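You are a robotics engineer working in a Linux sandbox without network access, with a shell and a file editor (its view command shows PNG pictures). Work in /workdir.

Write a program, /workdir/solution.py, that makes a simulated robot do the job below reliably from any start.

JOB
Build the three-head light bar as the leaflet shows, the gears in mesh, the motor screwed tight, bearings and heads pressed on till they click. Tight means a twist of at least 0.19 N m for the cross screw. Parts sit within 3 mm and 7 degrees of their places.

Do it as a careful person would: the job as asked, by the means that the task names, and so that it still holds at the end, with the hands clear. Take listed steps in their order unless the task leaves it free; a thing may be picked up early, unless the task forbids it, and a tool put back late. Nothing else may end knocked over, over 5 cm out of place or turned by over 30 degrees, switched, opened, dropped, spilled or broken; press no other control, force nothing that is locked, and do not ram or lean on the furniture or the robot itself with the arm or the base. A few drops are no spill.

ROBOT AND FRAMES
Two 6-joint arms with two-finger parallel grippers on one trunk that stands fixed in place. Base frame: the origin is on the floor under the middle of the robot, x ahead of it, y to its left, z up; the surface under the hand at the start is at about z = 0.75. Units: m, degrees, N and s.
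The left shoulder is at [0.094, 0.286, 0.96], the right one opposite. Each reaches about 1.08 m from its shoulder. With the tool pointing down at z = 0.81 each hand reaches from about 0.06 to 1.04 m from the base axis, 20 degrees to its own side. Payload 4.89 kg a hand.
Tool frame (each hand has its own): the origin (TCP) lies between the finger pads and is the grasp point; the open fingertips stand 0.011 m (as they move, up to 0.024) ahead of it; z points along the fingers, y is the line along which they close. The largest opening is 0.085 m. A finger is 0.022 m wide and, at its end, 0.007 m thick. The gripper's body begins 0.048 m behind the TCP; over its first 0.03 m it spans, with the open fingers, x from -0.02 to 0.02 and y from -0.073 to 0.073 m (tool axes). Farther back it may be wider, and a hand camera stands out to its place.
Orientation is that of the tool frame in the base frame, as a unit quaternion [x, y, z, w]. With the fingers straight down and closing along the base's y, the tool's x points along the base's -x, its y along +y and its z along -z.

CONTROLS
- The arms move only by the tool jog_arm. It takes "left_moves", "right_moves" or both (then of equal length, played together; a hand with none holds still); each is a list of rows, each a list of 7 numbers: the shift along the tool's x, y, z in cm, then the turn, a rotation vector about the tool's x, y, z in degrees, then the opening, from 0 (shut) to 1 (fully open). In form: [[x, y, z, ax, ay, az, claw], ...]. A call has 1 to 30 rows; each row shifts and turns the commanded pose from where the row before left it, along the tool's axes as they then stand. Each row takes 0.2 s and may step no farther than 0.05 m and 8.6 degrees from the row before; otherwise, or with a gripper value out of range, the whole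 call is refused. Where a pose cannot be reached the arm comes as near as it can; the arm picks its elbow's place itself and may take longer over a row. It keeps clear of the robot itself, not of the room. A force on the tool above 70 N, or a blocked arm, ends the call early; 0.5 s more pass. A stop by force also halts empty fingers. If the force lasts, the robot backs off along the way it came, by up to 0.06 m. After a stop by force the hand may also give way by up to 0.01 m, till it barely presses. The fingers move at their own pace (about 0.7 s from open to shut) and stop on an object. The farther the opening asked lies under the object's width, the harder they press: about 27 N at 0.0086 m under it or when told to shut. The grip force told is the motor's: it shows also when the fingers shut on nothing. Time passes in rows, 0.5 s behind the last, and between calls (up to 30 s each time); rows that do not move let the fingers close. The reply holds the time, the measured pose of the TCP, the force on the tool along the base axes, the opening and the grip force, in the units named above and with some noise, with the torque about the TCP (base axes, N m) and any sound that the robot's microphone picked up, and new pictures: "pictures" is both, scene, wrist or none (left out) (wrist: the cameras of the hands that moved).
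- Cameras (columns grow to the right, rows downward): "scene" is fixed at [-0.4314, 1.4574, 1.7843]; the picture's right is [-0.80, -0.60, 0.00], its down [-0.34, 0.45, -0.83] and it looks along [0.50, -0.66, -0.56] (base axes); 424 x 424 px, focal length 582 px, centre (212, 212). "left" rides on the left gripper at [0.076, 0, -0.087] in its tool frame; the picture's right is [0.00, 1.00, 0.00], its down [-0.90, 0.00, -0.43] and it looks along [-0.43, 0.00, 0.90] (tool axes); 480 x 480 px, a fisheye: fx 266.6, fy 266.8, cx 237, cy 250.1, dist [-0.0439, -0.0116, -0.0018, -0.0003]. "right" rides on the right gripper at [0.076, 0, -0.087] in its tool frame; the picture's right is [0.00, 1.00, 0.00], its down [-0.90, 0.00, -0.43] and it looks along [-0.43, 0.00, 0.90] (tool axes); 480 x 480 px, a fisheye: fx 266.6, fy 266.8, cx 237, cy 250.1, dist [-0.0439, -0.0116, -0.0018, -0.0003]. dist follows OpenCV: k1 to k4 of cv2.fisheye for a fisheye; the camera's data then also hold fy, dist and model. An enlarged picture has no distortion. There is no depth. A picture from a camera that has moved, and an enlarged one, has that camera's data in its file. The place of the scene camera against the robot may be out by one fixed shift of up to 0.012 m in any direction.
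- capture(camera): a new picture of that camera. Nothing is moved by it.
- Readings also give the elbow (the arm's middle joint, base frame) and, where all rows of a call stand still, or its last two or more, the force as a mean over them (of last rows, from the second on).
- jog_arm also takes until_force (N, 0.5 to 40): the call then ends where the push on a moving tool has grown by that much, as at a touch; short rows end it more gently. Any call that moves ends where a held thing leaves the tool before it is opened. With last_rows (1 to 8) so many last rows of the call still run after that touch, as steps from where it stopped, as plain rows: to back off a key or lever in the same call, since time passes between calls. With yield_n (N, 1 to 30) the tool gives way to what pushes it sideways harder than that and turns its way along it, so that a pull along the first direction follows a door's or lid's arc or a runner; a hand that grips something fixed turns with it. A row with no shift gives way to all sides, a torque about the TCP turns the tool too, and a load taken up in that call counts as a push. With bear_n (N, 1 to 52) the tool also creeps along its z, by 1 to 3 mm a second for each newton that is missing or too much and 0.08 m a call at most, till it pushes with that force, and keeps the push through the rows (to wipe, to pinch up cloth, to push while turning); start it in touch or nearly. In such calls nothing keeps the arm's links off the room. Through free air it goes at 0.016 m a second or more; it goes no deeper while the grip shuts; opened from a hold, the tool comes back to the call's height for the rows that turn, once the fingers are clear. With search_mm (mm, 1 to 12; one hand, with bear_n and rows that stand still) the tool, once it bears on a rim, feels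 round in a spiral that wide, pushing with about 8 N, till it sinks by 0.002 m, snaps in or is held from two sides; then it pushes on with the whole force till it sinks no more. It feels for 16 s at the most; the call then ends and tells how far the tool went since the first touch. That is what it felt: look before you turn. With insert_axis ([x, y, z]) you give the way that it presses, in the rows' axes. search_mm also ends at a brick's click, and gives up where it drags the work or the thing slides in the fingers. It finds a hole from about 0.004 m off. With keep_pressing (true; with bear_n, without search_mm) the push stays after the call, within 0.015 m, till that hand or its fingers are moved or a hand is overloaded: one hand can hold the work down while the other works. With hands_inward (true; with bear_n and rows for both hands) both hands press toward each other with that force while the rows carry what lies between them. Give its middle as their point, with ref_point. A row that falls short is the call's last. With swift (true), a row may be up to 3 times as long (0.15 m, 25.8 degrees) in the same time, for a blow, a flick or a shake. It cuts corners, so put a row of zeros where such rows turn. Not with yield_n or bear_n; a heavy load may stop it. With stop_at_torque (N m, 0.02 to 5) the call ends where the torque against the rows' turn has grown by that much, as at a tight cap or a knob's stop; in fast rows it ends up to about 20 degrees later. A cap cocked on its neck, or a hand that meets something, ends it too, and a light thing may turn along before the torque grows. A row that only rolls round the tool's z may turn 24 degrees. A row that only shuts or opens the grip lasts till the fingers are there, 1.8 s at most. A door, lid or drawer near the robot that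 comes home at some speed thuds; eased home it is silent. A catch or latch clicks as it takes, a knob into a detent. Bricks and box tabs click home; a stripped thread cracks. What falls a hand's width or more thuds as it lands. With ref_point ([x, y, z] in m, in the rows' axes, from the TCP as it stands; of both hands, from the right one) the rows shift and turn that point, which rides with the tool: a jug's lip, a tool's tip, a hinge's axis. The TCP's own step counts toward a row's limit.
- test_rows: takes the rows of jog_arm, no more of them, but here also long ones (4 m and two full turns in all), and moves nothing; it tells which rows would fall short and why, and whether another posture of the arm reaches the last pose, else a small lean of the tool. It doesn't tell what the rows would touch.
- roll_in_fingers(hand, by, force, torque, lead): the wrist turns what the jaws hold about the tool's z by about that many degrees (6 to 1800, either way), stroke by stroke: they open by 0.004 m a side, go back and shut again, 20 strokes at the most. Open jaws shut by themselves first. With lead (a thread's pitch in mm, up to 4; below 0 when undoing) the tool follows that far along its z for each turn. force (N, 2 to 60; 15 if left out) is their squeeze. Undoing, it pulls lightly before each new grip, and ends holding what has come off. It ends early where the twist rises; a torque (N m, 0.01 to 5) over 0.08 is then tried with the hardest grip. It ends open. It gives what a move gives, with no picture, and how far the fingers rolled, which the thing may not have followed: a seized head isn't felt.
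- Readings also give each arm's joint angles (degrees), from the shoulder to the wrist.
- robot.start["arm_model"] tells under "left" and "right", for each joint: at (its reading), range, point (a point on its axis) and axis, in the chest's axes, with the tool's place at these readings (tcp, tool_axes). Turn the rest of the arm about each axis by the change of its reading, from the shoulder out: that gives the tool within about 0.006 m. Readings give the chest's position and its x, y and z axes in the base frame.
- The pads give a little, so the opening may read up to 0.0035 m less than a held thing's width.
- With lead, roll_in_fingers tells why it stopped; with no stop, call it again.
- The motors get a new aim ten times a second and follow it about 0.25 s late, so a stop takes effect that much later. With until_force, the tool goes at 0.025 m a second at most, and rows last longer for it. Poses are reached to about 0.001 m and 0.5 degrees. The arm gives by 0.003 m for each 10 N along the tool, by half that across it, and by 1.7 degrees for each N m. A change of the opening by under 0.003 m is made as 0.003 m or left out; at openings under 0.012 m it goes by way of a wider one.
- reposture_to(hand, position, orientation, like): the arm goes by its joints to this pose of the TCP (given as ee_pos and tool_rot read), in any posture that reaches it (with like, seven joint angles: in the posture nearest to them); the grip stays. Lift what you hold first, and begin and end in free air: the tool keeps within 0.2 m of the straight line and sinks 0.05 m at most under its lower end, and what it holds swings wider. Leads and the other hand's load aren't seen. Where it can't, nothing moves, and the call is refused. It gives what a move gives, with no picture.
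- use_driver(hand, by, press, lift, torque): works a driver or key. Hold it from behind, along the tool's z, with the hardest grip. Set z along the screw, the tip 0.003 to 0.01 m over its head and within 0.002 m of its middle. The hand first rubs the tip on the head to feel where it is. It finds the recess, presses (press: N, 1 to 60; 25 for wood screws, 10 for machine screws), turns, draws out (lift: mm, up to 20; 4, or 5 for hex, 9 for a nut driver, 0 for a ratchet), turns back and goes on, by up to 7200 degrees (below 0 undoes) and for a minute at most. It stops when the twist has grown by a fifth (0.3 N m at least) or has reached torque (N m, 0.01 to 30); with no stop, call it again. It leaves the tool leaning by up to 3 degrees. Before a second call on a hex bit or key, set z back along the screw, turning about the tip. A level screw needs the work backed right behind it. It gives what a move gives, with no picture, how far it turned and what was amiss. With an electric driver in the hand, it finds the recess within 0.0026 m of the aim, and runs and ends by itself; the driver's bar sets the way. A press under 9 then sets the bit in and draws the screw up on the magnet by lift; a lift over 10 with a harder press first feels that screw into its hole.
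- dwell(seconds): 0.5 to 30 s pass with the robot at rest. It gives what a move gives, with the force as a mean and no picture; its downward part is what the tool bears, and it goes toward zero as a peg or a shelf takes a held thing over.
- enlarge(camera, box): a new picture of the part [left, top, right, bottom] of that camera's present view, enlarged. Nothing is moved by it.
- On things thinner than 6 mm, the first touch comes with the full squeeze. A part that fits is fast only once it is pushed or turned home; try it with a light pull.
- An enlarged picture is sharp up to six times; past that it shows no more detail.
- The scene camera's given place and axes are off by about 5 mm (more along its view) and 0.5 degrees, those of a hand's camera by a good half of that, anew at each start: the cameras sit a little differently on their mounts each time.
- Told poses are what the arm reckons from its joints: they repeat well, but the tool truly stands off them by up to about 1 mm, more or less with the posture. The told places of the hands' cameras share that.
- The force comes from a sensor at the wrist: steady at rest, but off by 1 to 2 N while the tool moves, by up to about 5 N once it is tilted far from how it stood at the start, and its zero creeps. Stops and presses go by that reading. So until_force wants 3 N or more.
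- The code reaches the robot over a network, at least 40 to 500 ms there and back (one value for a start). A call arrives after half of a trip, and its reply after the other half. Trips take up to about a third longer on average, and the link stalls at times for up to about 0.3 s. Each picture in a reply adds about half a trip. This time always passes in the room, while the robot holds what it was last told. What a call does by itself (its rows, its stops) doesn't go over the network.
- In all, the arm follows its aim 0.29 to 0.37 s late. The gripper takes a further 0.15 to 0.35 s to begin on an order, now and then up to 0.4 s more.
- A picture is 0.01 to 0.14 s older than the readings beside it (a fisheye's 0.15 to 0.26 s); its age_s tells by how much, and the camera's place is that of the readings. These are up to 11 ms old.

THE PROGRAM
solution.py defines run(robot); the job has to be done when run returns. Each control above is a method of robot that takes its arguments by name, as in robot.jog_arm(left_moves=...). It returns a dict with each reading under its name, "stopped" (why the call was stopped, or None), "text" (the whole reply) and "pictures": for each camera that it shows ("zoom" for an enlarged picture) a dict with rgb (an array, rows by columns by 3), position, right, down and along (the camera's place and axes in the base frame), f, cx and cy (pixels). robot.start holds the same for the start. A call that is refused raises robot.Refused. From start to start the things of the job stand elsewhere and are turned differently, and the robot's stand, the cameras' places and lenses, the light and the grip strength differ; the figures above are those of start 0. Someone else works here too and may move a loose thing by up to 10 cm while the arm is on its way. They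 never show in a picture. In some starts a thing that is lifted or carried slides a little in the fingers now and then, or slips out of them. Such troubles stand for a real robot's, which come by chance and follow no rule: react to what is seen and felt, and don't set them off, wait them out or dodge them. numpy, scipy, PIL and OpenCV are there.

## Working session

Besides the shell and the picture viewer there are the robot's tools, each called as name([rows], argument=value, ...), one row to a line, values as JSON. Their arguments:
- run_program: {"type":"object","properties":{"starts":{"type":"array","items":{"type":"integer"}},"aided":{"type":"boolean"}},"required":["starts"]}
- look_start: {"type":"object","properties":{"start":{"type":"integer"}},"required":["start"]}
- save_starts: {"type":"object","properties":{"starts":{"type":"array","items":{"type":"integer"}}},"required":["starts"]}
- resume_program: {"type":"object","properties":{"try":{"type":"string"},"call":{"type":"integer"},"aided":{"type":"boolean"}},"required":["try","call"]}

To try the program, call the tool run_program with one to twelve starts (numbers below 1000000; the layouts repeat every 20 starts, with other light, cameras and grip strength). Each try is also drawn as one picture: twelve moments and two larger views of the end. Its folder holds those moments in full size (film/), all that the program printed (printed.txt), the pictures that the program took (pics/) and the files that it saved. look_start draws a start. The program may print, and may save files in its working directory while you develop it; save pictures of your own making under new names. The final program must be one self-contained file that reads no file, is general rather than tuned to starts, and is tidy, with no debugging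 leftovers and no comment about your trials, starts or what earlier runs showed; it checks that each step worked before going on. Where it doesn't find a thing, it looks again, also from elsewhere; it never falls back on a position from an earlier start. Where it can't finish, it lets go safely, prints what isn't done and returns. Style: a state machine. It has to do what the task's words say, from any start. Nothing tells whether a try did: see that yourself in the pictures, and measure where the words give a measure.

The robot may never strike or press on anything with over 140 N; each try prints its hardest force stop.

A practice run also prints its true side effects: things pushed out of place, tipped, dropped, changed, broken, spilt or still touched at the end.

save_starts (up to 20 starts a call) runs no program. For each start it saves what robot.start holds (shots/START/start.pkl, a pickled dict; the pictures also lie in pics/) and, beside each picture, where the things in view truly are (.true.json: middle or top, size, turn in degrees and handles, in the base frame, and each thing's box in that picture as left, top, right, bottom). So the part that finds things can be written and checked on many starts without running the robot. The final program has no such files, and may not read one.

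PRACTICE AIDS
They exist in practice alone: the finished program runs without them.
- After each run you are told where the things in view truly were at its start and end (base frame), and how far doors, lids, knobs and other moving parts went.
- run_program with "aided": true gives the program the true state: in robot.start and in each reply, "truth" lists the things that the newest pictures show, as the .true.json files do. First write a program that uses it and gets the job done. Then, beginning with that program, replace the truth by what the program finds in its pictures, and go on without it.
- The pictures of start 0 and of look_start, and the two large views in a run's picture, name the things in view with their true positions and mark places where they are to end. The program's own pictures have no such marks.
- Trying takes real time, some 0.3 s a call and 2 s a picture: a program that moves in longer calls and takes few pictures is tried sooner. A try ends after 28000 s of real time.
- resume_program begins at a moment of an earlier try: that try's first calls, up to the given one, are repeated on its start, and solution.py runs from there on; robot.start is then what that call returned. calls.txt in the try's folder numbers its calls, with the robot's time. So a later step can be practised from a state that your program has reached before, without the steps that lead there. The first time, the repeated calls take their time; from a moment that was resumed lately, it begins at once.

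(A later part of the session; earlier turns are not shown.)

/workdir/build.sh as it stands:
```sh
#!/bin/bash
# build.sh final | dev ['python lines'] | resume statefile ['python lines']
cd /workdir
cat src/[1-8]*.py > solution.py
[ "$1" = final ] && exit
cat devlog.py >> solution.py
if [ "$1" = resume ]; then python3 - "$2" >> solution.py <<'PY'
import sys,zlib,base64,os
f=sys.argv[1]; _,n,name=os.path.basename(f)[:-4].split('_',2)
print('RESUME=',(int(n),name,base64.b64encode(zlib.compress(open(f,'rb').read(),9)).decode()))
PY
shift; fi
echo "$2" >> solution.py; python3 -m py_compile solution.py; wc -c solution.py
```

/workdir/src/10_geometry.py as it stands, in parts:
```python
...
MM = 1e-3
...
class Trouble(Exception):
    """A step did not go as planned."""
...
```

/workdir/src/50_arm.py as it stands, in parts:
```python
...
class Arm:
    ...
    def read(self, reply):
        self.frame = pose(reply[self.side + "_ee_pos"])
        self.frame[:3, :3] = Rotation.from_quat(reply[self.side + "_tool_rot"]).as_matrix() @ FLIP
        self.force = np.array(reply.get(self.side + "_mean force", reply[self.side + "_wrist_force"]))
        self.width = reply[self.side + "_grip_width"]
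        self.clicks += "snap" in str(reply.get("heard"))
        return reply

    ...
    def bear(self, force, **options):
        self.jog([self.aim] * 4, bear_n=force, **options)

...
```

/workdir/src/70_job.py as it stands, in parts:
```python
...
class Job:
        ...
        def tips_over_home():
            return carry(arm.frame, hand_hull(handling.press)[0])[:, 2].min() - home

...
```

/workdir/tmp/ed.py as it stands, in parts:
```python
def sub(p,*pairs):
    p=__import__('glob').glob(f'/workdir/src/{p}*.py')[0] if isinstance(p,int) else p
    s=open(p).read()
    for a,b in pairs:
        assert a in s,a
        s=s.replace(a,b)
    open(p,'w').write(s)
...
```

```bash
cd /workdir && cat src/70_job.py
```

```text
# ---------------------------------------------------------------------------------------------
# Close looks
# ---------------------------------------------------------------------------------------------

GOOD_MATCH = 0.4


def spin_range(kind):
    return 4 if kind.period else 0.01


def locate(view, kind, frame):
    """Fits a thing that stands at about that frame; a gear's teeth may stand anyhow."""
    spins = np.linspace(-0.5, 0.5, 8, endpoint=False) * min(kind.period, 20) if kind.period else [0]
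    _, frame = max((slide(view, kind.shape, frame @ pose(yaw=spin), 8 * MM * LEVEL) for spin in spins),
                   key=lambda found: found[0])
    return fit_pose([view], kind.shape, frame, (3, 3, 0.3), (0.01, 0.01, spin_range(kind)))


def look_at_load(arm):
    """Measures how the thing sits in the fingers: as it was taken, or slid along them."""
    kind, frame = arm.load.kind, arm.frame @ arm.held
    view = arm.close_view(carry(frame, kind.shape.corners), 0.012)
    fit = fit_pose([view], kind.shape, frame, (1, 1, 0.3), (0.3, 0.3, spin_range(kind)))
    slid = slide(view, kind.shape, shifted(frame, -5 * MM * UP), [9 * MM * UP, 0.5 * MM * arm.frame[:3, 0]])[1]
    loose = fit_pose([view], kind.shape, slid, (0.7, 0.7, 2), (2, 2, spin_range(kind)))
    if loose.match > fit.match + 0.12:
        fit = loose
    if fit.match < GOOD_MATCH:
        raise Trouble(f"the {kind.name} does not sit in the fingers as it should")
    arm.held = inverse(arm.frame) @ fit.frame


def look_at_support(arm, thing, point, margin):
    """Measures anew where the chassis or the stand is, most exactly at a point of it."""
    view = arm.close_view(carry(thing.frame, point), margin)
    if arm.load:
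        view = view.without(arm.load.shape.at(arm.frame @ arm.held))
    fit = fit_pose([view], thing.shape, thing.frame, (1.5, 1.5, 0.7), (0.01, 0.01, 0.3), pivot=point)
    if fit.match < 0.65:
        frame = slide(view, thing.shape, thing.frame, 0.012 * LEVEL)[1]
        moved = fit_pose([view], thing.shape, frame, (3, 3, 0.5), (0.01, 0.01, 2), reach=4 * MM, pivot=point)
        fit = moved if moved.match > fit.match + 0.1 else fit
    if fit.match < GOOD_MATCH:
        raise Trouble(f"the {thing.kind.name} is not where it was")
    thing.frame = fit.frame


# ---------------------------------------------------------------------------------------------
# The job, as a state machine: each method does one state's work and returns the next state
# ---------------------------------------------------------------------------------------------

TRIES_PER_STEP = 5


class Job:
    def __init__(self, robot):
        self.robot = robot
        self.arms = [Arm(robot, side) for side in ("left", "right")]
        self.arm = self.arms[0]                     # the one now at work
        self.bench = Bench([View(arm.lens) for arm in self.arms])
        self.steps = leaflet_steps()                # those still to do
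        self.views = {}                             # of the last survey, by arm
        self.grasp = None
        self.driven = {}                            # how far each screw has been turned in
        self.calibrated = False
        self.failures = 0

    @property
    def step(self):
        return self.steps[0]

    @property
    def handling(self):
        return HANDLING[self.step.kind]

    @property
    def site(self):
        return self.bench.work.frame @ self.step.place

    def arms_near(self, frame):
        return sorted(self.arms, key=lambda arm: arm.range_to(frame))

    def run(self):
        state = State.SURVEY
        while state is not None:
            try:
                state = getattr(self, state.name.lower())()
            except (Trouble, self.robot.Refused) as trouble:
                print(f"{state.name.lower()}: {trouble}")
                self.failures += 1
                state = State.RECOVER if self.steps and self.failures <= TRIES_PER_STEP + 2 else None
        print("Not done: " + ", ".join(step.text for step in self.steps) if self.steps else "The light bar is built.")

    def step_done(self):
        print("done:", self.steps.pop(0).text)
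        self.failures = 0
        return State.CHOOSE if self.steps else State.FINISH

    # -- moving about

    def travel(self, goal):
        self.arm.follow(route(self.bench, self.arm, goal), rest=3)

    def use(self, arm):
        """Takes an arm into use; the other is turned away to its own side."""
        for other in self.arms:
            outward = pose(yaw=55 * np.sign(other.base[1]))
            parked = shifted(outward, other.base + carry(outward, (0.4, 0, 0.1)))
            if other is not arm and apart(other.frame, parked) > 0.03:
                other.follow(route(self.bench, other, parked))
        self.arm = arm

    def let_go(self, rise):
        arm = self.arm
        arm.load = None
        arm.set_opening(self.handling.width * MM + 0.01)
        arm.follow([arm.aim @ pose(rise * UP)], stride=0.02, rest=3)

    # -- getting to know the bench

    def survey(self):
        """Looks down on the bench from a grid of places, which moves with each failure."""
        bench, shift = self.bench, 0.025 * ((self.failures + 1) % 3 - 1)
        middle = (bench.low[1] + bench.high[1]) / 2
        for arm in sorted(self.arms, key=lambda arm: arm is not self.arm):
            self.use(arm)
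            arm.opening, self.views[arm] = WIDEST, []
            for row, out in enumerate((0.1, 0.3, 0.5)):
                for ahead in (0.06, 0.24, 0.42)[::(-1) ** row]:
                    spot = np.array([bench.low[0] + ahead - abs(shift), middle + out * np.sign(arm.base[1]) + shift])
                    spot = spot - CAMERA_AT[:2] - arm.base[:2]
                    spot = arm.base[:2] + unit(spot) * np.clip(length(spot), 0.3, 0.83)
                    if arm.posture(pose((*spot, BENCH_Z + 0.255))):
                        self.travel(pose((*spot, BENCH_Z + 0.255)))
                        self.views[arm].append(arm.wide_view())
        bench.recognise(sum(self.views.values(), []))
        return State.CHOOSE if self.calibrated else State.CALIBRATE

    def calibrate(self):
        """Finds how each camera sits on its hand, by looking at the chassis with the hand turned three ways."""
        work = self.bench.work
        nearer, farther = self.arms_near(work.frame)
        for arm in (farther, nearer):
            self.use(arm)
            end = min((work.frame @ pose((x, 0, 0)) for x in (-0.125, 0.125)), key=arm.range_to)
            views = []
            for spot, turn in ((end, -105), (end, 0), (end, 105), (work.frame, 50)):
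                frame = pose((*spot[:2, 3], work.top + 0.06), arm.bearing_to(spot) + turn)
                if arm.clearance(frame, WIDEST, self.bench.obstacles()) > 0.015:
                    self.travel(frame)
                    views.append(arm.close_view(spot[:3, 3] + 0.035 * UP - 0.02 * frame[:3, 0], 0.08))
            cameras = [view.frame for view in views]
            fit = fit_edges(views, work.shape,
                            lambda step: (nudged(work.frame, step[:6]), [camera @ nudged(np.eye(4), step[6:]) for camera in cameras]),
                            np.array([8, 8, 0.4, 0.2, 0.2, 20, 3, 3, 3, 8, 8, 8]) * MM, np.geomspace(9 * MM, 0.4 * MM, 8))
            if len(views) >= 3 and fit.match > 0.55:
                correction = nudged(np.eye(4), fit.step[6:])
                arm.mount_error, work.frame = arm.mount_error @ correction, fit.frame
                for view in self.views[arm]:
                    view.frame = view.frame @ correction
            elif arm is nearer:
                raise Trouble("the chassis does not look as it should")
        self.calibrated = True
        self.bench.recognise(sum(self.views.values(), []))
        return State.CHOOSE

    # -- taking a thing

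    def choose(self):
        """Picks the thing for the next step and a grip: one to build with, else one to move it with."""
        bench = self.bench
        if self.arm.load:
            return self.step.state
        things = sorted(bench.all(self.step.kind), key=lambda thing: apart(thing.frame, self.site))
        if not things:
            raise Trouble(f"no {self.step.kind.name} is in sight")
        builders = [arm for arm in self.arms_near(self.site) if can_build(bench, arm, self.step)]
        grasps = [grasp for arm in builders for thing in things if (grasp := final_grasp(bench, arm, thing))]
        if not grasps:
            grasps = [grasp for thing in things for arm in self.arms_near(thing.frame)
                      if (grasp := passing_grasp(bench, arm, thing))]
        if not grasps:
            raise Trouble(f"the hands cannot get at a {self.step.kind.name}")
        self.grasp = max(grasps, key=lambda grasp: grasp.room)
        return State.FETCH

    def fetch(self):
        bench, arm, thing, width = self.bench, self.grasp.arm, self.grasp.thing, self.handling.width * MM
        self.use(arm)
        arm.opening = min(width + 0.03, WIDEST)
        self.travel(look_pose(self.grasp.frame, thing))
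        if self.failures == 0 and bench.strays(arm.wide_view(), thing.frame):
            raise Trouble(f"something has been moved near the {thing.kind.name}")
        view = arm.close_view(carry(thing.frame, thing.shape.corners), 0.014)
        if thing.kind is driver:
            frame = slide(view, HANDLE, thing.frame, 8 * MM * LEVEL)[1]
            frame = nudged(thing.frame, np.r_[0, 0, 0, np.cross(UP, (frame - thing.frame)[:3, 3]) / 0.11], (0, 0, 0.04))
            fit = fit_pose([view], HANDLE, frame, (1, 1, 0.5), (2, 2, 0.01), pivot=(0, 0, 0.04))
        else:
            fit = locate(view.without([solid for other in (bench.work, *bench.loose) for solid in other.solids
                                       if other is not thing and other.top > thing.top]), thing.kind, thing.frame)
        if fit.match < GOOD_MATCH:
            raise Trouble(f"the {thing.kind.name} is not where it was")
        thing.frame = fit.frame
        grasp = (final_grasp if self.grasp.final else passing_grasp)(bench, arm, thing)
        if grasp is None:
            raise Trouble(f"there is no room for the fingers at the {thing.kind.name}")
        over = grasp.frame @ pose((thing.shape.height - self.handling.tip_z * MM + 6 * MM) * UP)
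        if differ(arm.aim, look_pose(grasp.frame, thing)) > 0.05:
            self.travel(look_pose(grasp.frame, thing))
        arm.opening = grasp.opening
        arm.settle(over)
        if arm.feel(grasp.frame, 6):
            raise Trouble(f"the fingers met something beside the {thing.kind.name}")
        arm.set_opening(0)
        if abs(arm.width - width) > 3 * MM:
            raise Trouble(f"the fingers missed the {thing.kind.name}")
        bench.loose.remove(thing)
        arm.load, arm.held = thing, inverse(arm.frame) @ thing.frame
        arm.held[1, 3] = 0
        arm.follow([shifted(arm.aim, (0.09 if thing.kind is driver else 0.03) * thing.frame[:3, 2])], stride=0.015)
        return self.step.state if grasp.final else State.SET_DOWN

    def set_down(self):
        """Stands the held thing on a free spot of the bench."""
        arm, thing = self.arm, self.arm.load
        self.travel(shifted(resting_pose(self.bench, arm, self.arms_near(self.site)[0]), 0.02 * UP))
        arm.feel(shifted(arm.aim, -0.024 * UP), 4)
        frame = arm.frame @ arm.held
        thing.frame = pose((*frame[:2, 3], BENCH_Z), yaw_of(frame))
        self.bench.loose.append(thing)
        self.let_go(thing.shape.height)
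        return State.RECOVER if self.grasp.final else State.CHOOSE

    # -- building it in

    def align(self):
        """Holds the part over its place and measures both."""
        hover = self.site[:3, :3] @ self.handling.hover * MM
        self.travel(shifted(placing_pose(self.bench, self.arm, self.step), hover))
        look_at_load(self.arm)
        look_at_support(self.arm, self.bench.work, self.step.place[:3, 3], 0.075)
        return State.SEAT

    def seat(self):
        """Lowers the part till it rests, and checks by its height that it went in."""
        arm, handling = self.arm, self.handling
        goal = placing_pose(self.bench, arm, self.step)

        def too_high():
            return (arm.frame @ arm.held)[2, 3] - self.site[2, 3] > (handling.proud + 1.6) * MM

        arm.clicks = 0
        arm.settle(shifted(goal, (handling.entry + 4) * MM * UP))
        if not arm.feel(shifted(arm.aim, -(handling.entry + 10) * MM * UP), 5):
            raise Trouble(f"the {self.step.kind.name} met nothing at its place")
        if too_high():
            arm.bear(8)
        if too_high():
            look_at_load(arm)
        if too_high():
            arm.bear(8, search_mm=2.5)
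        if too_high():
            raise Trouble(f"the {self.step.kind.name} does not go in")
        arm.follow([arm.frame])
        if handling.press and not arm.clicks:
            return State.PRESS
        self.let_go(0.06)
        return State.CHECK

    def press(self):
        """Presses on the part's top with the fingertips, ever harder, till it clicks or is home."""
        arm, handling, kind = self.arm, self.handling, self.step.kind
        home = self.site[2, 3] + kind.shape.height

        def tips_over_home():
            return carry(arm.frame, hand_hull(handling.press)[0])[:, 2].min() - home

        arm.load = None
        arm.set_opening(handling.width * MM + 8 * MM)
        arm.follow([shifted(arm.aim, ((handling.proud + 5) * MM - tips_over_home()) * UP)], stride=0.02)
        arm.set_opening(handling.press * MM)
        if not arm.feel(shifted(arm.aim, -(handling.proud + 9) * MM * UP), 4) or tips_over_home() < -2 * MM:
            raise Trouble(f"the {kind.name} is not at its place")
        for force in (20, 26, 32, 40):
            if arm.clicks or (kind is block and tips_over_home() < 1.2 * MM):
                break
            arm.bear(force)
        else:
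            raise Trouble(f"the {kind.name} does not go home")
        arm.follow([shifted(arm.frame, 5 * MM * UP), shifted(arm.frame, 0.045 * UP)], stride=0.02)
        arm.set_opening(handling.width * MM + 0.03)
        return State.CHECK

    def check(self):
        """Sees that the part stands at its place."""
        kind = self.step.kind
        site = shifted(self.site, (0 if self.handling.press else self.handling.proud) * MM * UP)
        view = self.arm.close_view(carry(site, kind.shape.corners), 0.014)
        fit = fit_pose([view], kind.shape, site, (1, 1, 0.5), (0.5, 0.5, spin_range(kind)))
        if fit.match < 0.0 or differ(fit.frame, site, 0) > 3 * MM:
            raise Trouble(f"the {kind.name} is not at its place")
        self.bench.build_in(self.grasp.thing, self.step.place)
        return self.step_done()

    # -- the screws

    def drive(self):
        """Runs a screw down, or tightens it. The first is left loose till the second is in, as a
        motor that is clamped at one ear lifts the other."""
        arm, step = self.arm, self.step
        which = tuple(step.place[:3, 3])

        def over_head(gap):
            proud = max(SCREW_TURN - self.driven.setdefault(which, 0), 0) / 360 * MM
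            return placing_pose(self.bench, arm, step, SCREW.height + proud + gap - DRIVER_TIP)

        self.travel(over_head(0.025))
        look_at_load(arm)
        look_at_support(arm, self.bench.work, step.place[:3, 3], 0.075)
        arm.settle(over_head(5 * MM))
        turn = (2 * SCREW_TURN if step.tight else SCREW_TURN - 250) - self.driven[which]
        reply = arm.read(self.robot.use_driver(hand=arm.side, by=turn, press=10, lift=4, torque=0.3 if step.tight else 0.1))
        arm.anchor()
        self.driven[which] += reply["turned"]
        arm.follow([shifted(arm.aim, 0.025 * UP)], stride=0.01)
        if "twist" in str(reply["stopped"]):
            if self.driven[which] < 0.8 * SCREW_TURN:
                raise Trouble("the screw binds before it is down")
            return self.step_done()
        if reply["stopped"] or reply["turned"] < min(turn, 300) - 50 or self.driven[which] > 1.9 * SCREW_TURN:
            raise Trouble(f"the screw does not go in: {reply['stopped']}")
        return State.DRIVE if step.tight or reply["turned"] < turn - 200 else self.step_done()

    def stow(self):
        """Puts the driver back in its stand, turned as it was."""
        arm = self.arm
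        holder, = self.bench.all(stand)

        def over_hole(gap):
            return pose(holder.frame[:3, 3] + (STAND.height - DRIVER_TIP + gap) * UP, yaw_of(arm.load.frame)) @ inverse(arm.held)

        self.travel(over_hole(0.025))
        look_at_load(arm)
        look_at_support(arm, holder, STAND.height * UP, 0.07)
        arm.settle(over_hole(3 * MM))
        arm.feel(over_hole(-STAND.height), 5)
        if arm.frame[2, 3] > over_hole(-0.03)[2, 3]:
            raise Trouble("the driver does not go into its stand")
        arm.load.frame = arm.frame @ arm.held
        self.bench.loose.append(arm.load)
        self.let_go(0.075)
        return self.step_done()

    # -- when something went wrong, and the end

    def recover(self):
        """Draws the hand up. What it still holds is tried again, then put down; else the bench is surveyed anew."""
        arm = self.arm
        arm.anchor()
        if arm.load and arm.width < 0.5 * self.handling.width * MM:
            arm.load = None
        if arm.load is None and arm.opening == 0:
            arm.set_opening(arm.width + 0.012)
        arm.follow([shifted(arm.aim, 0.04 * UP)], stride=0.01, rest=2)
        if arm.load is None:
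            return State.SURVEY if self.failures < TRIES_PER_STEP else State.FINISH
        if arm.load.kind is driver:
            return self.step.state if self.failures < TRIES_PER_STEP else State.STOW
        return State.ALIGN if self.failures % 2 and self.grasp.final and self.failures < TRIES_PER_STEP else State.SET_DOWN

    def finish(self):
        self.use(None)
        return None


def run(robot):
    Job(robot).run()
```

```bash
cd /workdir && cat devlog.py && cat dev.py && cat tmp/ed.py && ls runs tmp | head -100
```

```text
# ---- development only ----
import pickle as _pk, time as _time, io as _io, base64 as _b64, zlib as _zl
from PIL import Image as _Image
np.set_printoptions(precision=2,suppress=True,linewidth=200)
_LOG=[]; _N={'calls':0,'t':0,'pic':0,'tag':''}
def _log(*a):
    with open('log.txt','a') as f: print(f"[{_N['calls']} t{_N['t']:.0f}]",*a,file=f)
def _extra(o):
    return [l.replace('the force on the tool changed by as much as was asked','TOUCH').split('; the commanded pose')[0] for l in o['text'].split('\n') if not l.startswith(('left_','right_','chest','time_s','left joints allow','right joints allow','taken')) and 'has an f, cx' not in l]
class _Proxy:
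    def __init__(s,r): s._r=r; s.start=r.start; s.Refused=r.Refused
    def __getattr__(s,n):
        f=getattr(s._r,n)
        def g(**k):
            o=f(**k); _N['calls']+=1; _N['t']=o.get('time_s',_N['t'])
            if n in('jog_arm','use_driver','test_rows','roll_in_fingers','reposture_to'):
                side='right' if 'right_moves' in k or k.get('hand')=='right' else 'left'; opt={a:b for a,b in k.items() if 'moves' not in a}; ex=_extra(o)
                if (opt or ex) and side+'_ee_pos' in o: _log('   ',opt,(np.array(o[side+'_ee_pos'])*1000).round(1),'F',o.get(side+'_mean force',o[side+'_wrist_force']),'w',o[side+'_grip_width'],*ex)
            if n=='capture':
                P=o['pictures'][k['camera']]
            return o
        return g
def _dump(name,**kw):
    _N['pic']+=1; n=f"{_N['pic']:03d}_{_N['tag']}_{name}"
    with open(n+'.pkl','wb') as f: _pk.dump(kw,f)
    return n
def _vd(v): return dict(picture=v.picture,frame=v.frame,hidden=np.packbits(v.hidden))
def _shape_name(sh): return next((n for n,v in globals().items() if v is sh),None) or [np.float32(s) for s in sh.solids]
_fit_pose,_fit_edges=fit_pose,fit_edges
_CTX={}
def fit_pose(views,shape,frame,*a,**k):
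    f=_fit_pose(views,shape,frame,*a,**k)
    if views[0].dist is None:
        sn=_shape_name(shape); H=_CTX['job'].arm.frame
        n=_dump('fit',views=[_vd(v) for v in views],shape=sn,prior=frame,frame=f.frame,hand=H,match=f.match,width=_CTX['job'].arm.width)
        _log('    fit',n[:3],sn if isinstance(sn,str) else 'work',f'm{f.match:.2f}','d',H[:3,:3].T@f.step[:3]*1000,'r',np.degrees(H[:3,:3].T@f.step[3:]),'at',(f.frame[:3,3]*1000).round(1),'inhand',((inverse(H)@f.frame)[:3,3]*1000).round(1))
    return f
def fit_edges(views,shape,arrange,spread,reaches):
    before=[_vd(v) for v in views]; f=_fit_edges(views,shape,arrange,spread,reaches)
    if len(spread)==12: _log('    cal',_dump('cal',views=[_vd(v) for v in views],before=before,shape=_shape_name(shape),frame=f.frame,prior=arrange(np.zeros(12))[0],match=f.match)[:3],len(views),f'm{f.match:.2f}',f.step*1000)
    return f
_rec,_str=Bench.recognise,Bench.strays
def _bd(B): return dict(low=B.low,high=B.high,work=B.work and B.work.frame,solids=B.work and _shape_name(B.work.shape),built=[k.name for k in B.built],loose=[(t.kind.name,t.frame) for t in B.loose],clutter=B.clutter)
def _recognise(B,views,*a):
    before=_bd(B)
    try: _rec(B,views,*a)
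    finally: _log('    bench',_dump('survey',views=[_vd(v) for v in views],bench=_bd(B),before=before)[:3],len(B.loose),'+',len(B.built),'clutter',[len(c) for c in B.clutter])
def _strays(B,view,near):
    r=_str(B,view,near)
    if r: _log('    strays',_dump('strays',views=[_vd(view)],bench=_bd(B),near=near)[:3],[(len(p),p.mean(0)*1000) for p in r])
    return r
Bench.recognise,Bench.strays=_recognise,_strays
_KEEP={n:v for n,v in globals().items() if isinstance(v,(Kind,Shape)) or n in('Job','Arm','Bench','Thing','Grasp','Step','Shape','State','Handling')}
_KEEP.update({'State.'+s.name:s for s in State})
class _P(_pk.Pickler):
    def persistent_id(s,o):
        if isinstance(o,_Proxy): return 'robot'
        if isinstance(o,View): return 'none'
        if isinstance(o,np.ndarray) and o.shape==(480,480,3): return 'rgb'
        return next((n for n,v in _KEEP.items() if v is o),None)
class _U(_pk.Unpickler):
    def persistent_load(s,n): return _CTX['robot'] if n=='robot' else None if n=='none' else np.zeros((480,480,3),np.uint8) if n=='rgb' else _KEEP[n]
def _wrap(name,f):
    def g(job):
        _CTX['job']=job; _N['tag']=(job.step.text.replace(' ','') if job.steps else 'end')[:14]+'_'+name
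        _log(name.upper(),job.step.text if job.steps else '',f'cpu{_time.process_time():.0f}',*((job.grasp.arm.side,'final' if job.grasp.final else 'PASS',f'room{job.grasp.room*1000:.1f} yaw{yaw_of(job.grasp.frame):.0f} tilt{tilt_of(job.grasp.frame):.0f}') if name=='fetch' else ()))
        if name in('choose','recover','drive','align'):
            if job.bench.work: job.bench.work.shape.__dict__.pop('points',None) if job.bench.work.shape is not CHASSIS and False else None
            with open(f"state_{_N['calls']:04d}_{name}.pkl",'wb') as o: _P(o).dump(job)
        if STOP and job.steps and job.step.text.startswith(STOP): job.use(None); return None
        return f(job)
    return g
for _s in State: setattr(Job,_s.name.lower(),_wrap(_s.name.lower(),getattr(Job,_s.name.lower())))
def print(*a,**k):
    import builtins
    if 'file' in k: return builtins.print(*a,**k)
    _log('>>',*a)
    if a[0]!='done:': builtins.print(f"[{_N['calls']} t{_N['t']:.0f} {_N['tag']}]",' '.join(map(str,a))[:150])
RESUME=None; STOP=None; SKIP=()
def run(robot):
    robot=_CTX['robot']=_Proxy(robot)
    if RESUME:
        _N['calls']=RESUME[0]; job=_U(_io.BytesIO(_zl.decompress(_b64.b64decode(RESUME[2])))).load()
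        for arm in job.arms: arm.read(robot.start) if 'left_ee_pos' in robot.start else None
        job.survey=lambda: (job.__dict__.pop('survey'),State[RESUME[1].upper()])[1]
    else: job=Job(robot)
    job.steps=[s for s in job.steps if not any(k in s.text for k in SKIP)]
    job.run()
import glob,pickle,json,sys,time
from PIL import Image
for _f in sorted(glob.glob('/workdir/src/[1-8]*.py')): exec(compile(open(_f).read(),_f,'exec'))
np.set_printoptions(precision=3,suppress=True,linewidth=170)
def load(f): return pickle.load(open(f,'rb'))
def overlay(view,shape,frame,k=2,im=None,gamma=0.7):
    if im is None:
        im=cv2.resize(view.picture['rgb'],None,fx=k,fy=k,interpolation=cv2.INTER_CUBIC); im=(255*(im/255)**gamma).astype(np.uint8)
        c,_=cv2.findContours(cv2.resize(view.hidden,None,fx=k,fy=k),cv2.RETR_LIST,cv2.CHAIN_APPROX_SIMPLE); cv2.drawContours(im,c,-1,(0,200,255),1)
    e=expected_edges(view,shape,frame)
    for p in e.pixels: cv2.circle(im,tuple(np.round(((p+0.5)*k-0.5)*16).astype(int)),12,(255,0,255),-1,cv2.LINE_AA,4)
    return im
def sheet(ims,cols,out='/workdir/tmp/a.png',size=None):
    ims=[cv2.resize(i,(size,size),interpolation=cv2.INTER_AREA) if size else i for i in ims]
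    while len(ims)%cols: ims.append(np.zeros_like(ims[0]))
    Image.fromarray(np.vstack([np.hstack(ims[i:i+cols]) for i in range(0,len(ims),cols)])).save(out)
def per_mark(views,shape,frames):
    """median outward offset (mm) of every mark and the outline"""
    for name,sh in [('outline',Shape(shape.solids,shape.outline))]+[(f'r{np.linalg.norm((m.loop-m.loop.mean(0))[0])/MM:.1f} z{m.loop[0,2]/MM:.1f} s{m.side}',Shape(shape.solids,None,[m])) for m in shape.marks]:
        out=[]
        for v,F in zip(views,frames):
            e=expected_edges(v,sh,F)
            if not len(e.points): out.append('   -   '); continue
            s=v.pixels_per_metre(carry(F,e.points.mean(0))); o,st=find_edges(v.smooth(1),e,max(2,.7*MM*s)); m=st>7
            out.append(f'{np.median(o[m])/s/MM if m.any() else 0:+.2f}/{np.median(st):2.0f}')
        print(f'{name:18s}',' '.join(out))
def vload(f):
    P=load(f if f.endswith('pkl') else f'/workdir/runs/{f}.pkl'); v=View(P,P['frame'])
    if 'hand' in P: v=v.without(hand_shape(P["width"]).at(P["hand"])[:-2])
    return v
def sub(p,*pairs):
    p=__import__('glob').glob(f'/workdir/src/{p}*.py')[0] if isinstance(p,int) else p
    s=open(p).read()
    for a,b in pairs:
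        assert a in s,a
        s=s.replace(a,b)
    open(p,'w').write(s)
def between(p,start,end,text):
    p=__import__('glob').glob(f'/workdir/src/{p}*.py')[0] if isinstance(p,int) else p
    s=open(p).read(); a=s.index(start); b=s.index(end,a+1) if end else len(s)
    open(p,'w').write(s[:a]+text+s[b:])
runs:
002_start0
003_start0
004_start0
005_start0
006_start0
006_start1
006_start2
006_start3
006_start4
006_start5
006_start6
006_start7
006_start8
006_start9
007_start0
008_start0
009_start0
010_start0
011_start0
012_start0
013_start0
014_start0

tmp:
a.png
b.png
bench0.pkl
bench1.pkl
bench2.pkl
bench3.pkl
bench4.pkl
bench5.pkl
bench6.pkl
bench7.pkl
bench8.pkl
bench9.pkl
ed.py
m0.png
m1.png
m2.png
m3.png
m4.png
meas.py
mont.py
mont2.py
ortho.py
ov.py
t1.py
t10.py
t11.py
t12.py
t13.py
t14.py
t15.py
t16.py
t17.py
t18.py
t2.py
t3.py
t4.py
t5.py
t6.py
t7.py
t8.py
t9.py
truth.py
```

```bash
cd /workdir && python3 - <<'E'
exec(open('/workdir/tmp/ed.py').read())
sub('/workdir/devlog.py',("""            if n=='capture':
                P=o['pictures'][k['camera']]
""","""            if o.get('truth'):
                with open('truth.pkl','ab') as _f: _pk.dump((_N['calls'],_N['t'],n,o['truth']),_f)
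"""))
E
./build.sh dev "STOP='bearing 2'"; cat tmp/truth.py; cat tmp/t15.py
```

```text
77819 solution.py
import json,pickle,numpy as np
for s in range(20):
    T={}
    for c in ('scene','left','right'):
        for t in json.load(open(f'shots/{s}/pics/000_{c}.true.json'))['things']:
            T[(t['name'],tuple(t['centre']))]=t
    S=pickle.load(open(f'shots/{s}/start.pkl','rb'))
    print('==',s,len(T),S['left_ee_pos'],S['right_ee_pos'],S['chest position'],S['pictures']['scene']['position'])
    print('; '.join(f"{k[0].split()[-1][:5]} {k[1][0]:.2f},{k[1][1]:.2f}"+(f" y{t['yaw']:.0f} z{t['foot_top_z']}" if 'chas' in k[0] else '') for k,t in sorted(T.items())))
exec(open('/workdir/tmp/t11.py').read().split("if __name__=='__main__':\n  st")[0])
NAME={'short bar chassis':chassis,'geared spindle':spindle,'idler gear':idler,'motor sleeve':sleeve,'end block':block,'drive motor':motor,'ball bearing':bearing,'beam head':head}
def draw_bench(B,vs):
    x1,y1=B.low[0]+.56,B.high[1]+.02
    im=mosaic(vs,B.low[0]-.02,x1,y1-1.33,y1,0.768)[:570,:1320].copy()
    P=lambda c:np.int32(np.c_[y1-c[:,1],x1-c[:,0]]*1000)
    for t in (B.work,*B.loose):
        px=P(carry(t.frame,t.shape.corners)); cv2.polylines(im,[cv2.convexHull(px)],True,(255,0,255),1); cv2.putText(im,t.kind.name[:4],tuple(px.min(0).tolist()),0,.45,(255,255,0),1)
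    for c in B.clutter:
        for p in P(c): cv2.circle(im,tuple(p.tolist()),0 if len(c)>500 else 1,(255,0,0))
    return im
def bench_of(s):
    S=load(f'shots/{s}/start.pkl'); B=Bench([View(S['pictures'][c]) for c in ('left','right')]); vs=sviews(s); B.recognise(vs); return B,vs
if __name__=='__main__':
  ims=[]
  for s in map(int,sys.argv[1:]):
    t0=time.time(); B,vs=bench_of(s); e=[]
    for t in truth(s):
        k=NAME[t['name']]; e.append(min([length(x.frame[:2,3]-t['centre'][:2]) for x in (B.work,*B.loose) if x.kind is k],default=1)*1000)
    ct=[t for t in truth(s) if 'chassis' in t['name']][0]
    print(s,len(B.loose),'err',np.median(e).round(1),np.max(e).round(1),'yaw',round(yaw_of(B.work.frame),1),ct['yaw'],'lifted',sum(t.frame[2,3]>.754 for t in B.loose),sum(t['foot_top_z'][0]>.754 for t in truth(s)),'clutter',[len(c) for c in B.clutter],round(time.time()-t0,1))
    pickle.dump((B.low,B.high,B.work.frame,[(t.kind.name,t.frame) for t in B.loose],B.clutter),open(f'tmp/bench{s}.pkl','wb'))
    ims.append(draw_bench(B,vs))
  Image.fromarray(np.vstack(ims[-2:])).save('tmp/a.png')
```

run_program(starts=[10], aided=true)

```text
start 10: the program crashed; ended at 197 s after 81 calls; force stops 0; side effects: none; picture: runs/015_start10/film.png
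truly, at the start (base frame, m): short bar chassis middle [0.488, 0.163, 0.783], turned -87.0 degrees; geared spindle middle [0.423, 0.568, 0.785], turned -93.0 degrees; geared spindle middle [0.793, 0.4, 0.785], turned -144.0 degrees; geared spindle middle [0.519, 0.532, 0.785], turned -144.0 degrees; idler gear middle [0.482, 0.439, 0.76], turned 108.0 degrees; motor sleeve middle [0.398, 0.076, 0.763], turned -7.0 degrees; end block middle [0.674, 0.278, 0.768], turned 132.0 degrees; idler gear middle [0.337, 0.208, 0.76], turned 116.0 degrees; motor sleeve middle [0.579, 0.278, 0.763], turned -99.0 degrees; end block middle [0.632, 0.15, 0.768], turned -58.0 degrees; drive motor middle [0.352, 0.447, 0.772], turned 92.0 degrees; ball bearing middle [0.691, 0.423, 0.756], turned -50.0 degrees; beam head middle [0.652, 0.067, 0.77], turned 165.0 degrees; ball bearing middle [0.684, 0.371, 0.756], turned -107.0 degrees; beam head middle [0.426, -0.233, 0.77], turned 20.0 degrees; ball bearing middle [0.596, 0.614, 0.756], turned 139.0 degrees
truly, at the end (base frame, m): short bar chassis middle [0.488, 0.163, 0.783], turned -87.0 degrees; geared spindle middle [0.423, 0.568, 0.785], turned -93.0 degrees; geared spindle middle [0.793, 0.4, 0.785], turned -144.0 degrees; geared spindle middle [0.519, 0.532, 0.785], turned -144.0 degrees; idler gear middle [0.482, 0.439, 0.76], turned 108.0 degrees; motor sleeve middle [0.398, 0.076, 0.763], turned -7.0 degrees; end block middle [0.674, 0.278, 0.768], turned 132.0 degrees; idler gear middle [0.337, 0.208, 0.76], turned 116.0 degrees; motor sleeve middle [0.579, 0.278, 0.763], turned -99.0 degrees; end block middle [0.632, 0.15, 0.768], turned -58.0 degrees; drive motor middle [0.352, 0.447, 0.772], turned 92.0 degrees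; ball bearing middle [0.691, 0.423, 0.756], turned -50.0 degrees; beam head middle [0.652, 0.067, 0.77], turned 165.0 degrees; ball bearing middle [0.484, 0.249, 0.789], turned -125.0 degrees; beam head middle [0.426, -0.233, 0.77], turned 20.0 degrees; ball bearing middle [0.596, 0.614, 0.756], turned 139.0 degrees
Traceback (most recent call last):
  File "solution.py", line 1616, in run
    job.run()
    ~~~~~~~^^
  File "solution.py", line 1235, in run
    state = getattr(self, state.name.lower())()
  File "solution.py", line 1597, in g
    with open(f"state_{_N['calls']:04d}_{name}.pkl",'wb') as o: _P(o).dump(job)
                                                                ~~~~~~~~~~^^^^^
_pickle.PicklingError: Can't pickle <class '<run_path>.Mark'>: import of module '<run_path>' failed
```

```bash
cd /workdir; cat runs/015_start10/log.txt; ls -la runs/015_start10 | head -40; cat runs/015_start10/calls.txt | head -90 | cut -c1-150
```

```text
[0 t0] SURVEY bearing 1 cpu0
[39 t84]     bench 001 22 + 0 clutter [4974, 3946]
[39 t84] CALIBRATE bearing 1 cpu9
[47 t114]     cal 002 4 m0.89 [-2.35 -1.78  0.03  0.   -0.   -4.71 -2.4   2.4   2.81  2.08 -3.71 -1.21]
[56 t144]     cal 003 4 m0.89 [-0.12  0.57  0.01  0.   -0.   -0.25  1.19  0.03  0.44  7.49 -6.16  3.47]
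[56 t144]     bench 004 22 + 0 clutter [5067, 3967]
[56 t144] CHOOSE bearing 1 cpu18
[56 t144] FETCH bearing 1 cpu18 left final room6.0 yaw20 tilt0
[59 t158]     fit 005 BEARING m0.99 d [0.27 0.09 0.23] r [ 0. -0. -0.] at [684.4 371.3 750.2] inhand [  -0.5   -0.1 -114.8]
[62 t165]     {'until_force': 6} [684.3 371.  779.1] F [0.2, 0.0, 0.7] w 0.0385
[64 t169] ALIGN bearing 1 cpu19
[66 t172]     fit 006 BEARING m0.78 d [-0.5   0.16  0.14] r [ 0.01 -0.11 -0.  ] at [483.  250.2 802.6] inhand [ -0.3   0.2 -28.6]
[66 t172]     fit 007 BEARING m0.78 d [-0.05  0.16  0.72] r [ 0.05 -0.12 -0.  ] at [483.  250.2 802.6] inhand [ -0.4   0.2 -28.6]
[67 t172]     fit 008 CHASSIS m0.92 d [-0.36 -0.15  0.04] r [ 0.    0.   -0.01] at [487.7 164.  750.1] inhand [  0.3 -85.8 -81.6]
[67 t172] SEAT bearing 1 cpu19
[71 t181]     {'until_force': 5} [483.8 249.2 813.2] F [0.2, -0.1, 0.4] w 0.0256 stopped in row 7 (left hand): TOUCH
[72 t182] PRESS bearing 1 cpu19
[76 t189]     {'until_force': 4} [483.5 249.2 821. ] F [0.0, 0.2, 0.9] w 0.0122 stopped in row 5 (left hand): TOUCH
[77 t191]     {'bear_n': 20} [484.2 248.9 820.6] F [-3.21, 0.42, 16.69] w 0.0122
[78 t193]     {'bear_n': 26} [483.8 248.7 819.4] F [-4.83, 0.77, 23.76] w 0.013 heard: snap
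[80 t197] CHECK bearing 1 cpu19
[81 t197]     fit 009 BEARING m0.89 d [ 0.15 -0.21  0.28] r [ 0.02 -0.14 -0.  ] at [483.9 248.7 783.4] inhand [  1.   -0.3 -78.4]
[81 t197] >> done: bearing 1
[81 t197] CHOOSE bearing 2 cpu19
total 37264
drwxr-xr-x  4 agent agent     4096 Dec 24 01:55 .
drwxr-xr-x 25 agent agent     4096 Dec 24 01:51 ..
-rw-r--r--  1 agent agent 13190325 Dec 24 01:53 001_bearing1_survey_survey.pkl
-rw-r--r--  1 agent agent  2998864 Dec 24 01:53 002_bearing1_calibrate_cal.pkl
-rw-r--r--  1 agent agent  2998864 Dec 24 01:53 003_bearing1_calibrate_cal.pkl
-rw-r--r--  1 agent agent 13410762 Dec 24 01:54 004_bearing1_calibrate_survey.pkl
-rw-r--r--  1 agent agent   721309 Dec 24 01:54 005_bearing1_fetch_fit.pkl
-rw-r--r--  1 agent agent   721309 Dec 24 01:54 006_bearing1_align_fit.pkl
-rw-r--r--  1 agent agent   721309 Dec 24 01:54 007_bearing1_align_fit.pkl
-rw-r--r--  1 agent agent   721309 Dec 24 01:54 008_bearing1_align_fit.pkl
-rw-r--r--  1 agent agent   721309 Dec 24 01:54 009_bearing1_check_fit.pkl
-rw-r--r--  1 agent agent     1486 Jan  1  1970 calls.txt
drwxr-xr-x  2 agent agent     4096 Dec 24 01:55 film
-rw-r--r--  1 agent agent  1168648 Jan  1  1970 film.png
-rw-r--r--  1 agent agent     1789 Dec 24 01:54 log.txt
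drwxr-xr-x  2 agent agent     4096 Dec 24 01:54 pics
-rw-r--r--  1 agent agent      706 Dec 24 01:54 printed.txt
-rw-r--r--  1 agent agent    77819 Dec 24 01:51 solution.py
-rw-r--r--  1 agent agent   229787 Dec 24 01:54 state_0056_choose.pkl
-rw-r--r--  1 agent agent   229729 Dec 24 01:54 state_0064_align.pkl
-rw-r--r--  1 agent agent        0 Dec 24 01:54 state_0081_choose.pkl
-rw-r--r--  1 agent agent   169047 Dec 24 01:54 truth.pkl
1 5.3 s jog_arm
2 9.3 s jog_arm
3 9.6 s capture
4 13.1 s jog_arm
5 13.4 s capture
6 16.9 s jog_arm
7 17.2 s capture
8 20.9 s jog_arm
9 21.2 s capture
10 24.7 s jog_arm
11 25.1 s capture
12 28.6 s jog_arm
13 28.9 s capture
14 32.6 s jog_arm
15 32.9 s capture
16 36.4 s jog_arm
17 36.7 s capture
18 40.2 s jog_arm
19 40.5 s capture
20 45.1 s jog_arm
21 52.0 s jog_arm
22 53.2 s jog_arm
23 53.5 s capture
24 57.0 s jog_arm
25 57.3 s capture
26 60.6 s jog_arm
27 61.0 s capture
28 64.5 s jog_arm
29 64.8 s capture
30 68.3 s jog_arm
31 68.6 s capture
32 72.1 s jog_arm
33 72.4 s capture
34 76.2 s jog_arm
35 76.5 s capture
36 80.0 s jog_arm
37 80.3 s capture
38 83.8 s jog_arm
39 84.1 s capture
40 98.2 s jog_arm
41 98.5 s enlarge
42 103.8 s jog_arm
43 104.1 s enlarge
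44 109.4 s jog_arm
45 109.7 s enlarge
46 113.5 s jog_arm
47 113.8 s enlarge
48 121.0 s jog_arm
49 128.1 s jog_arm
50 128.4 s enlarge
51 133.7 s jog_arm
52 134.0 s enlarge
53 139.3 s jog_arm
54 139.6 s enlarge
55 144.0 s jog_arm
56 144.3 s enlarge
57 157.5 s jog_arm
58 157.8 s capture
59 158.4 s enlarge
60 161.1 s jog_arm
61 162.9 s jog_arm
62 165.3 s jog_arm
63 167.2 s jog_arm
64 168.6 s jog_arm
65 172.5 s jog_arm
66 172.8 s enlarge
67 173.2 s enlarge
68 175.2 s jog_arm
69 177.1 s jog_arm
70 178.9 s jog_arm
71 181.1 s jog_arm
72 182.2 s jog_arm
73 184.2 s jog_arm
74 185.3 s jog_arm
75 187.3 s jog_arm
76 189.2 s jog_arm
77 190.9 s jog_arm
78 192.7 s jog_arm
79 194.5 s jog_arm
80 196.7 s jog_arm
81 197.0 s enlarge
```

View /workdir/runs/015_start10/film.png

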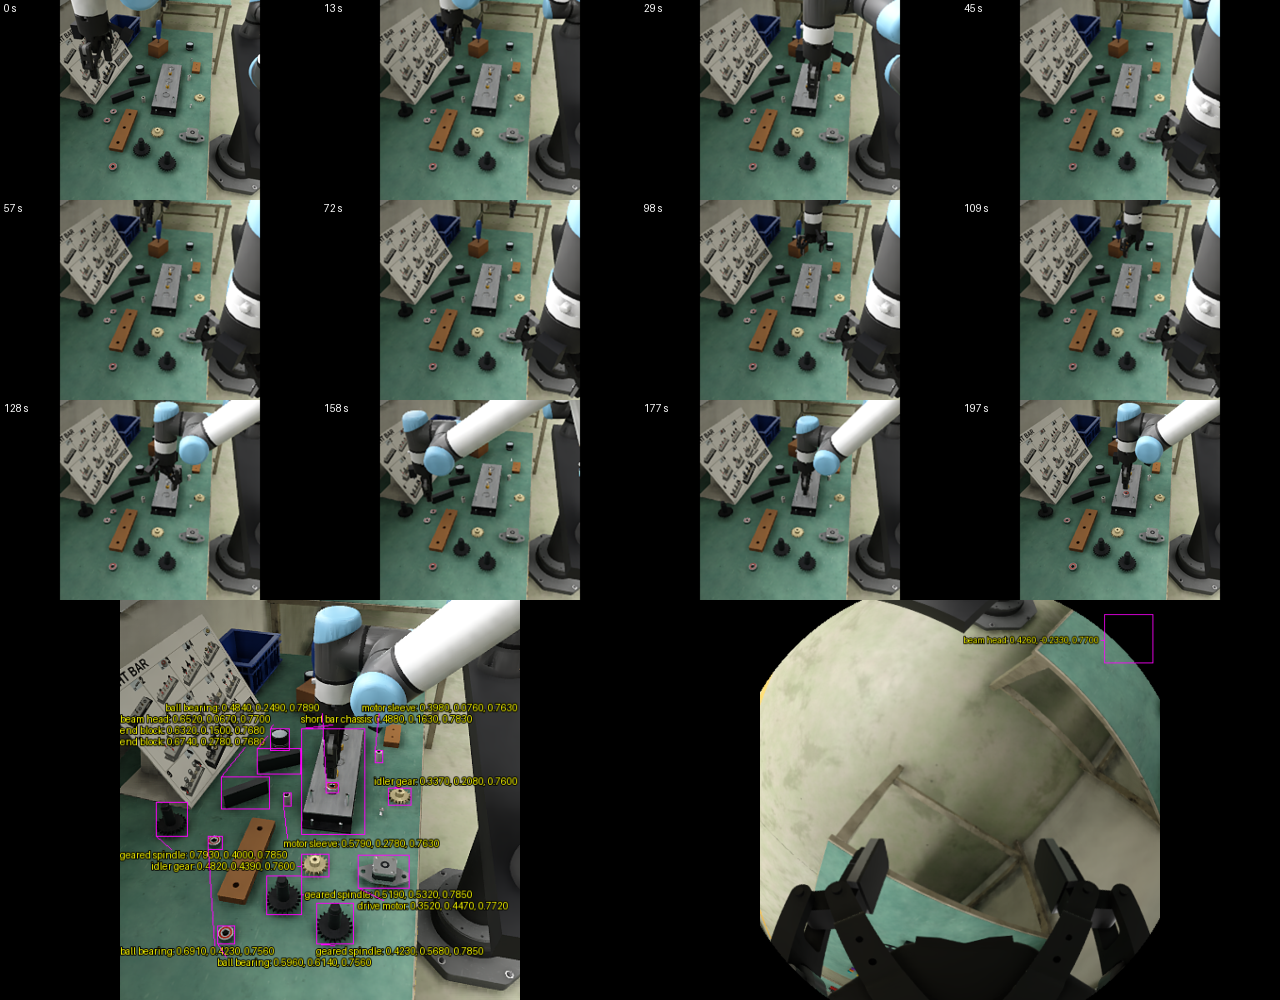

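```bash
cd /workdir && python3 - <<'E'
exec(open('/workdir/tmp/ed.py').read())
sub('/workdir/devlog.py',("'Shape','State','Handling')","'Shape','State','Handling','Mark')"))
sub(70,("""        for force in (20, 26, 32, 40):
            if arm.clicks or (kind is block and tips_over_home() < 1.2 * MM):
                break
            arm.bear(force)
        else:
            raise Trouble(f"the {kind.name} does not go home")
""","""        forces = [20, 27, 34, 42]
        while not (arm.clicks or (kind is block and tips_over_home() < 1.2 * MM)):
            if not forces:
                raise Trouble(f"the {kind.name} does not go home")
            arm.bear(forces.pop(0))
"""))
E
./build.sh dev ""; df -h /workdir | tail -1
```

```text
77813 solution.py
/dev/vda        252G  2.1G   80G   3% /
```

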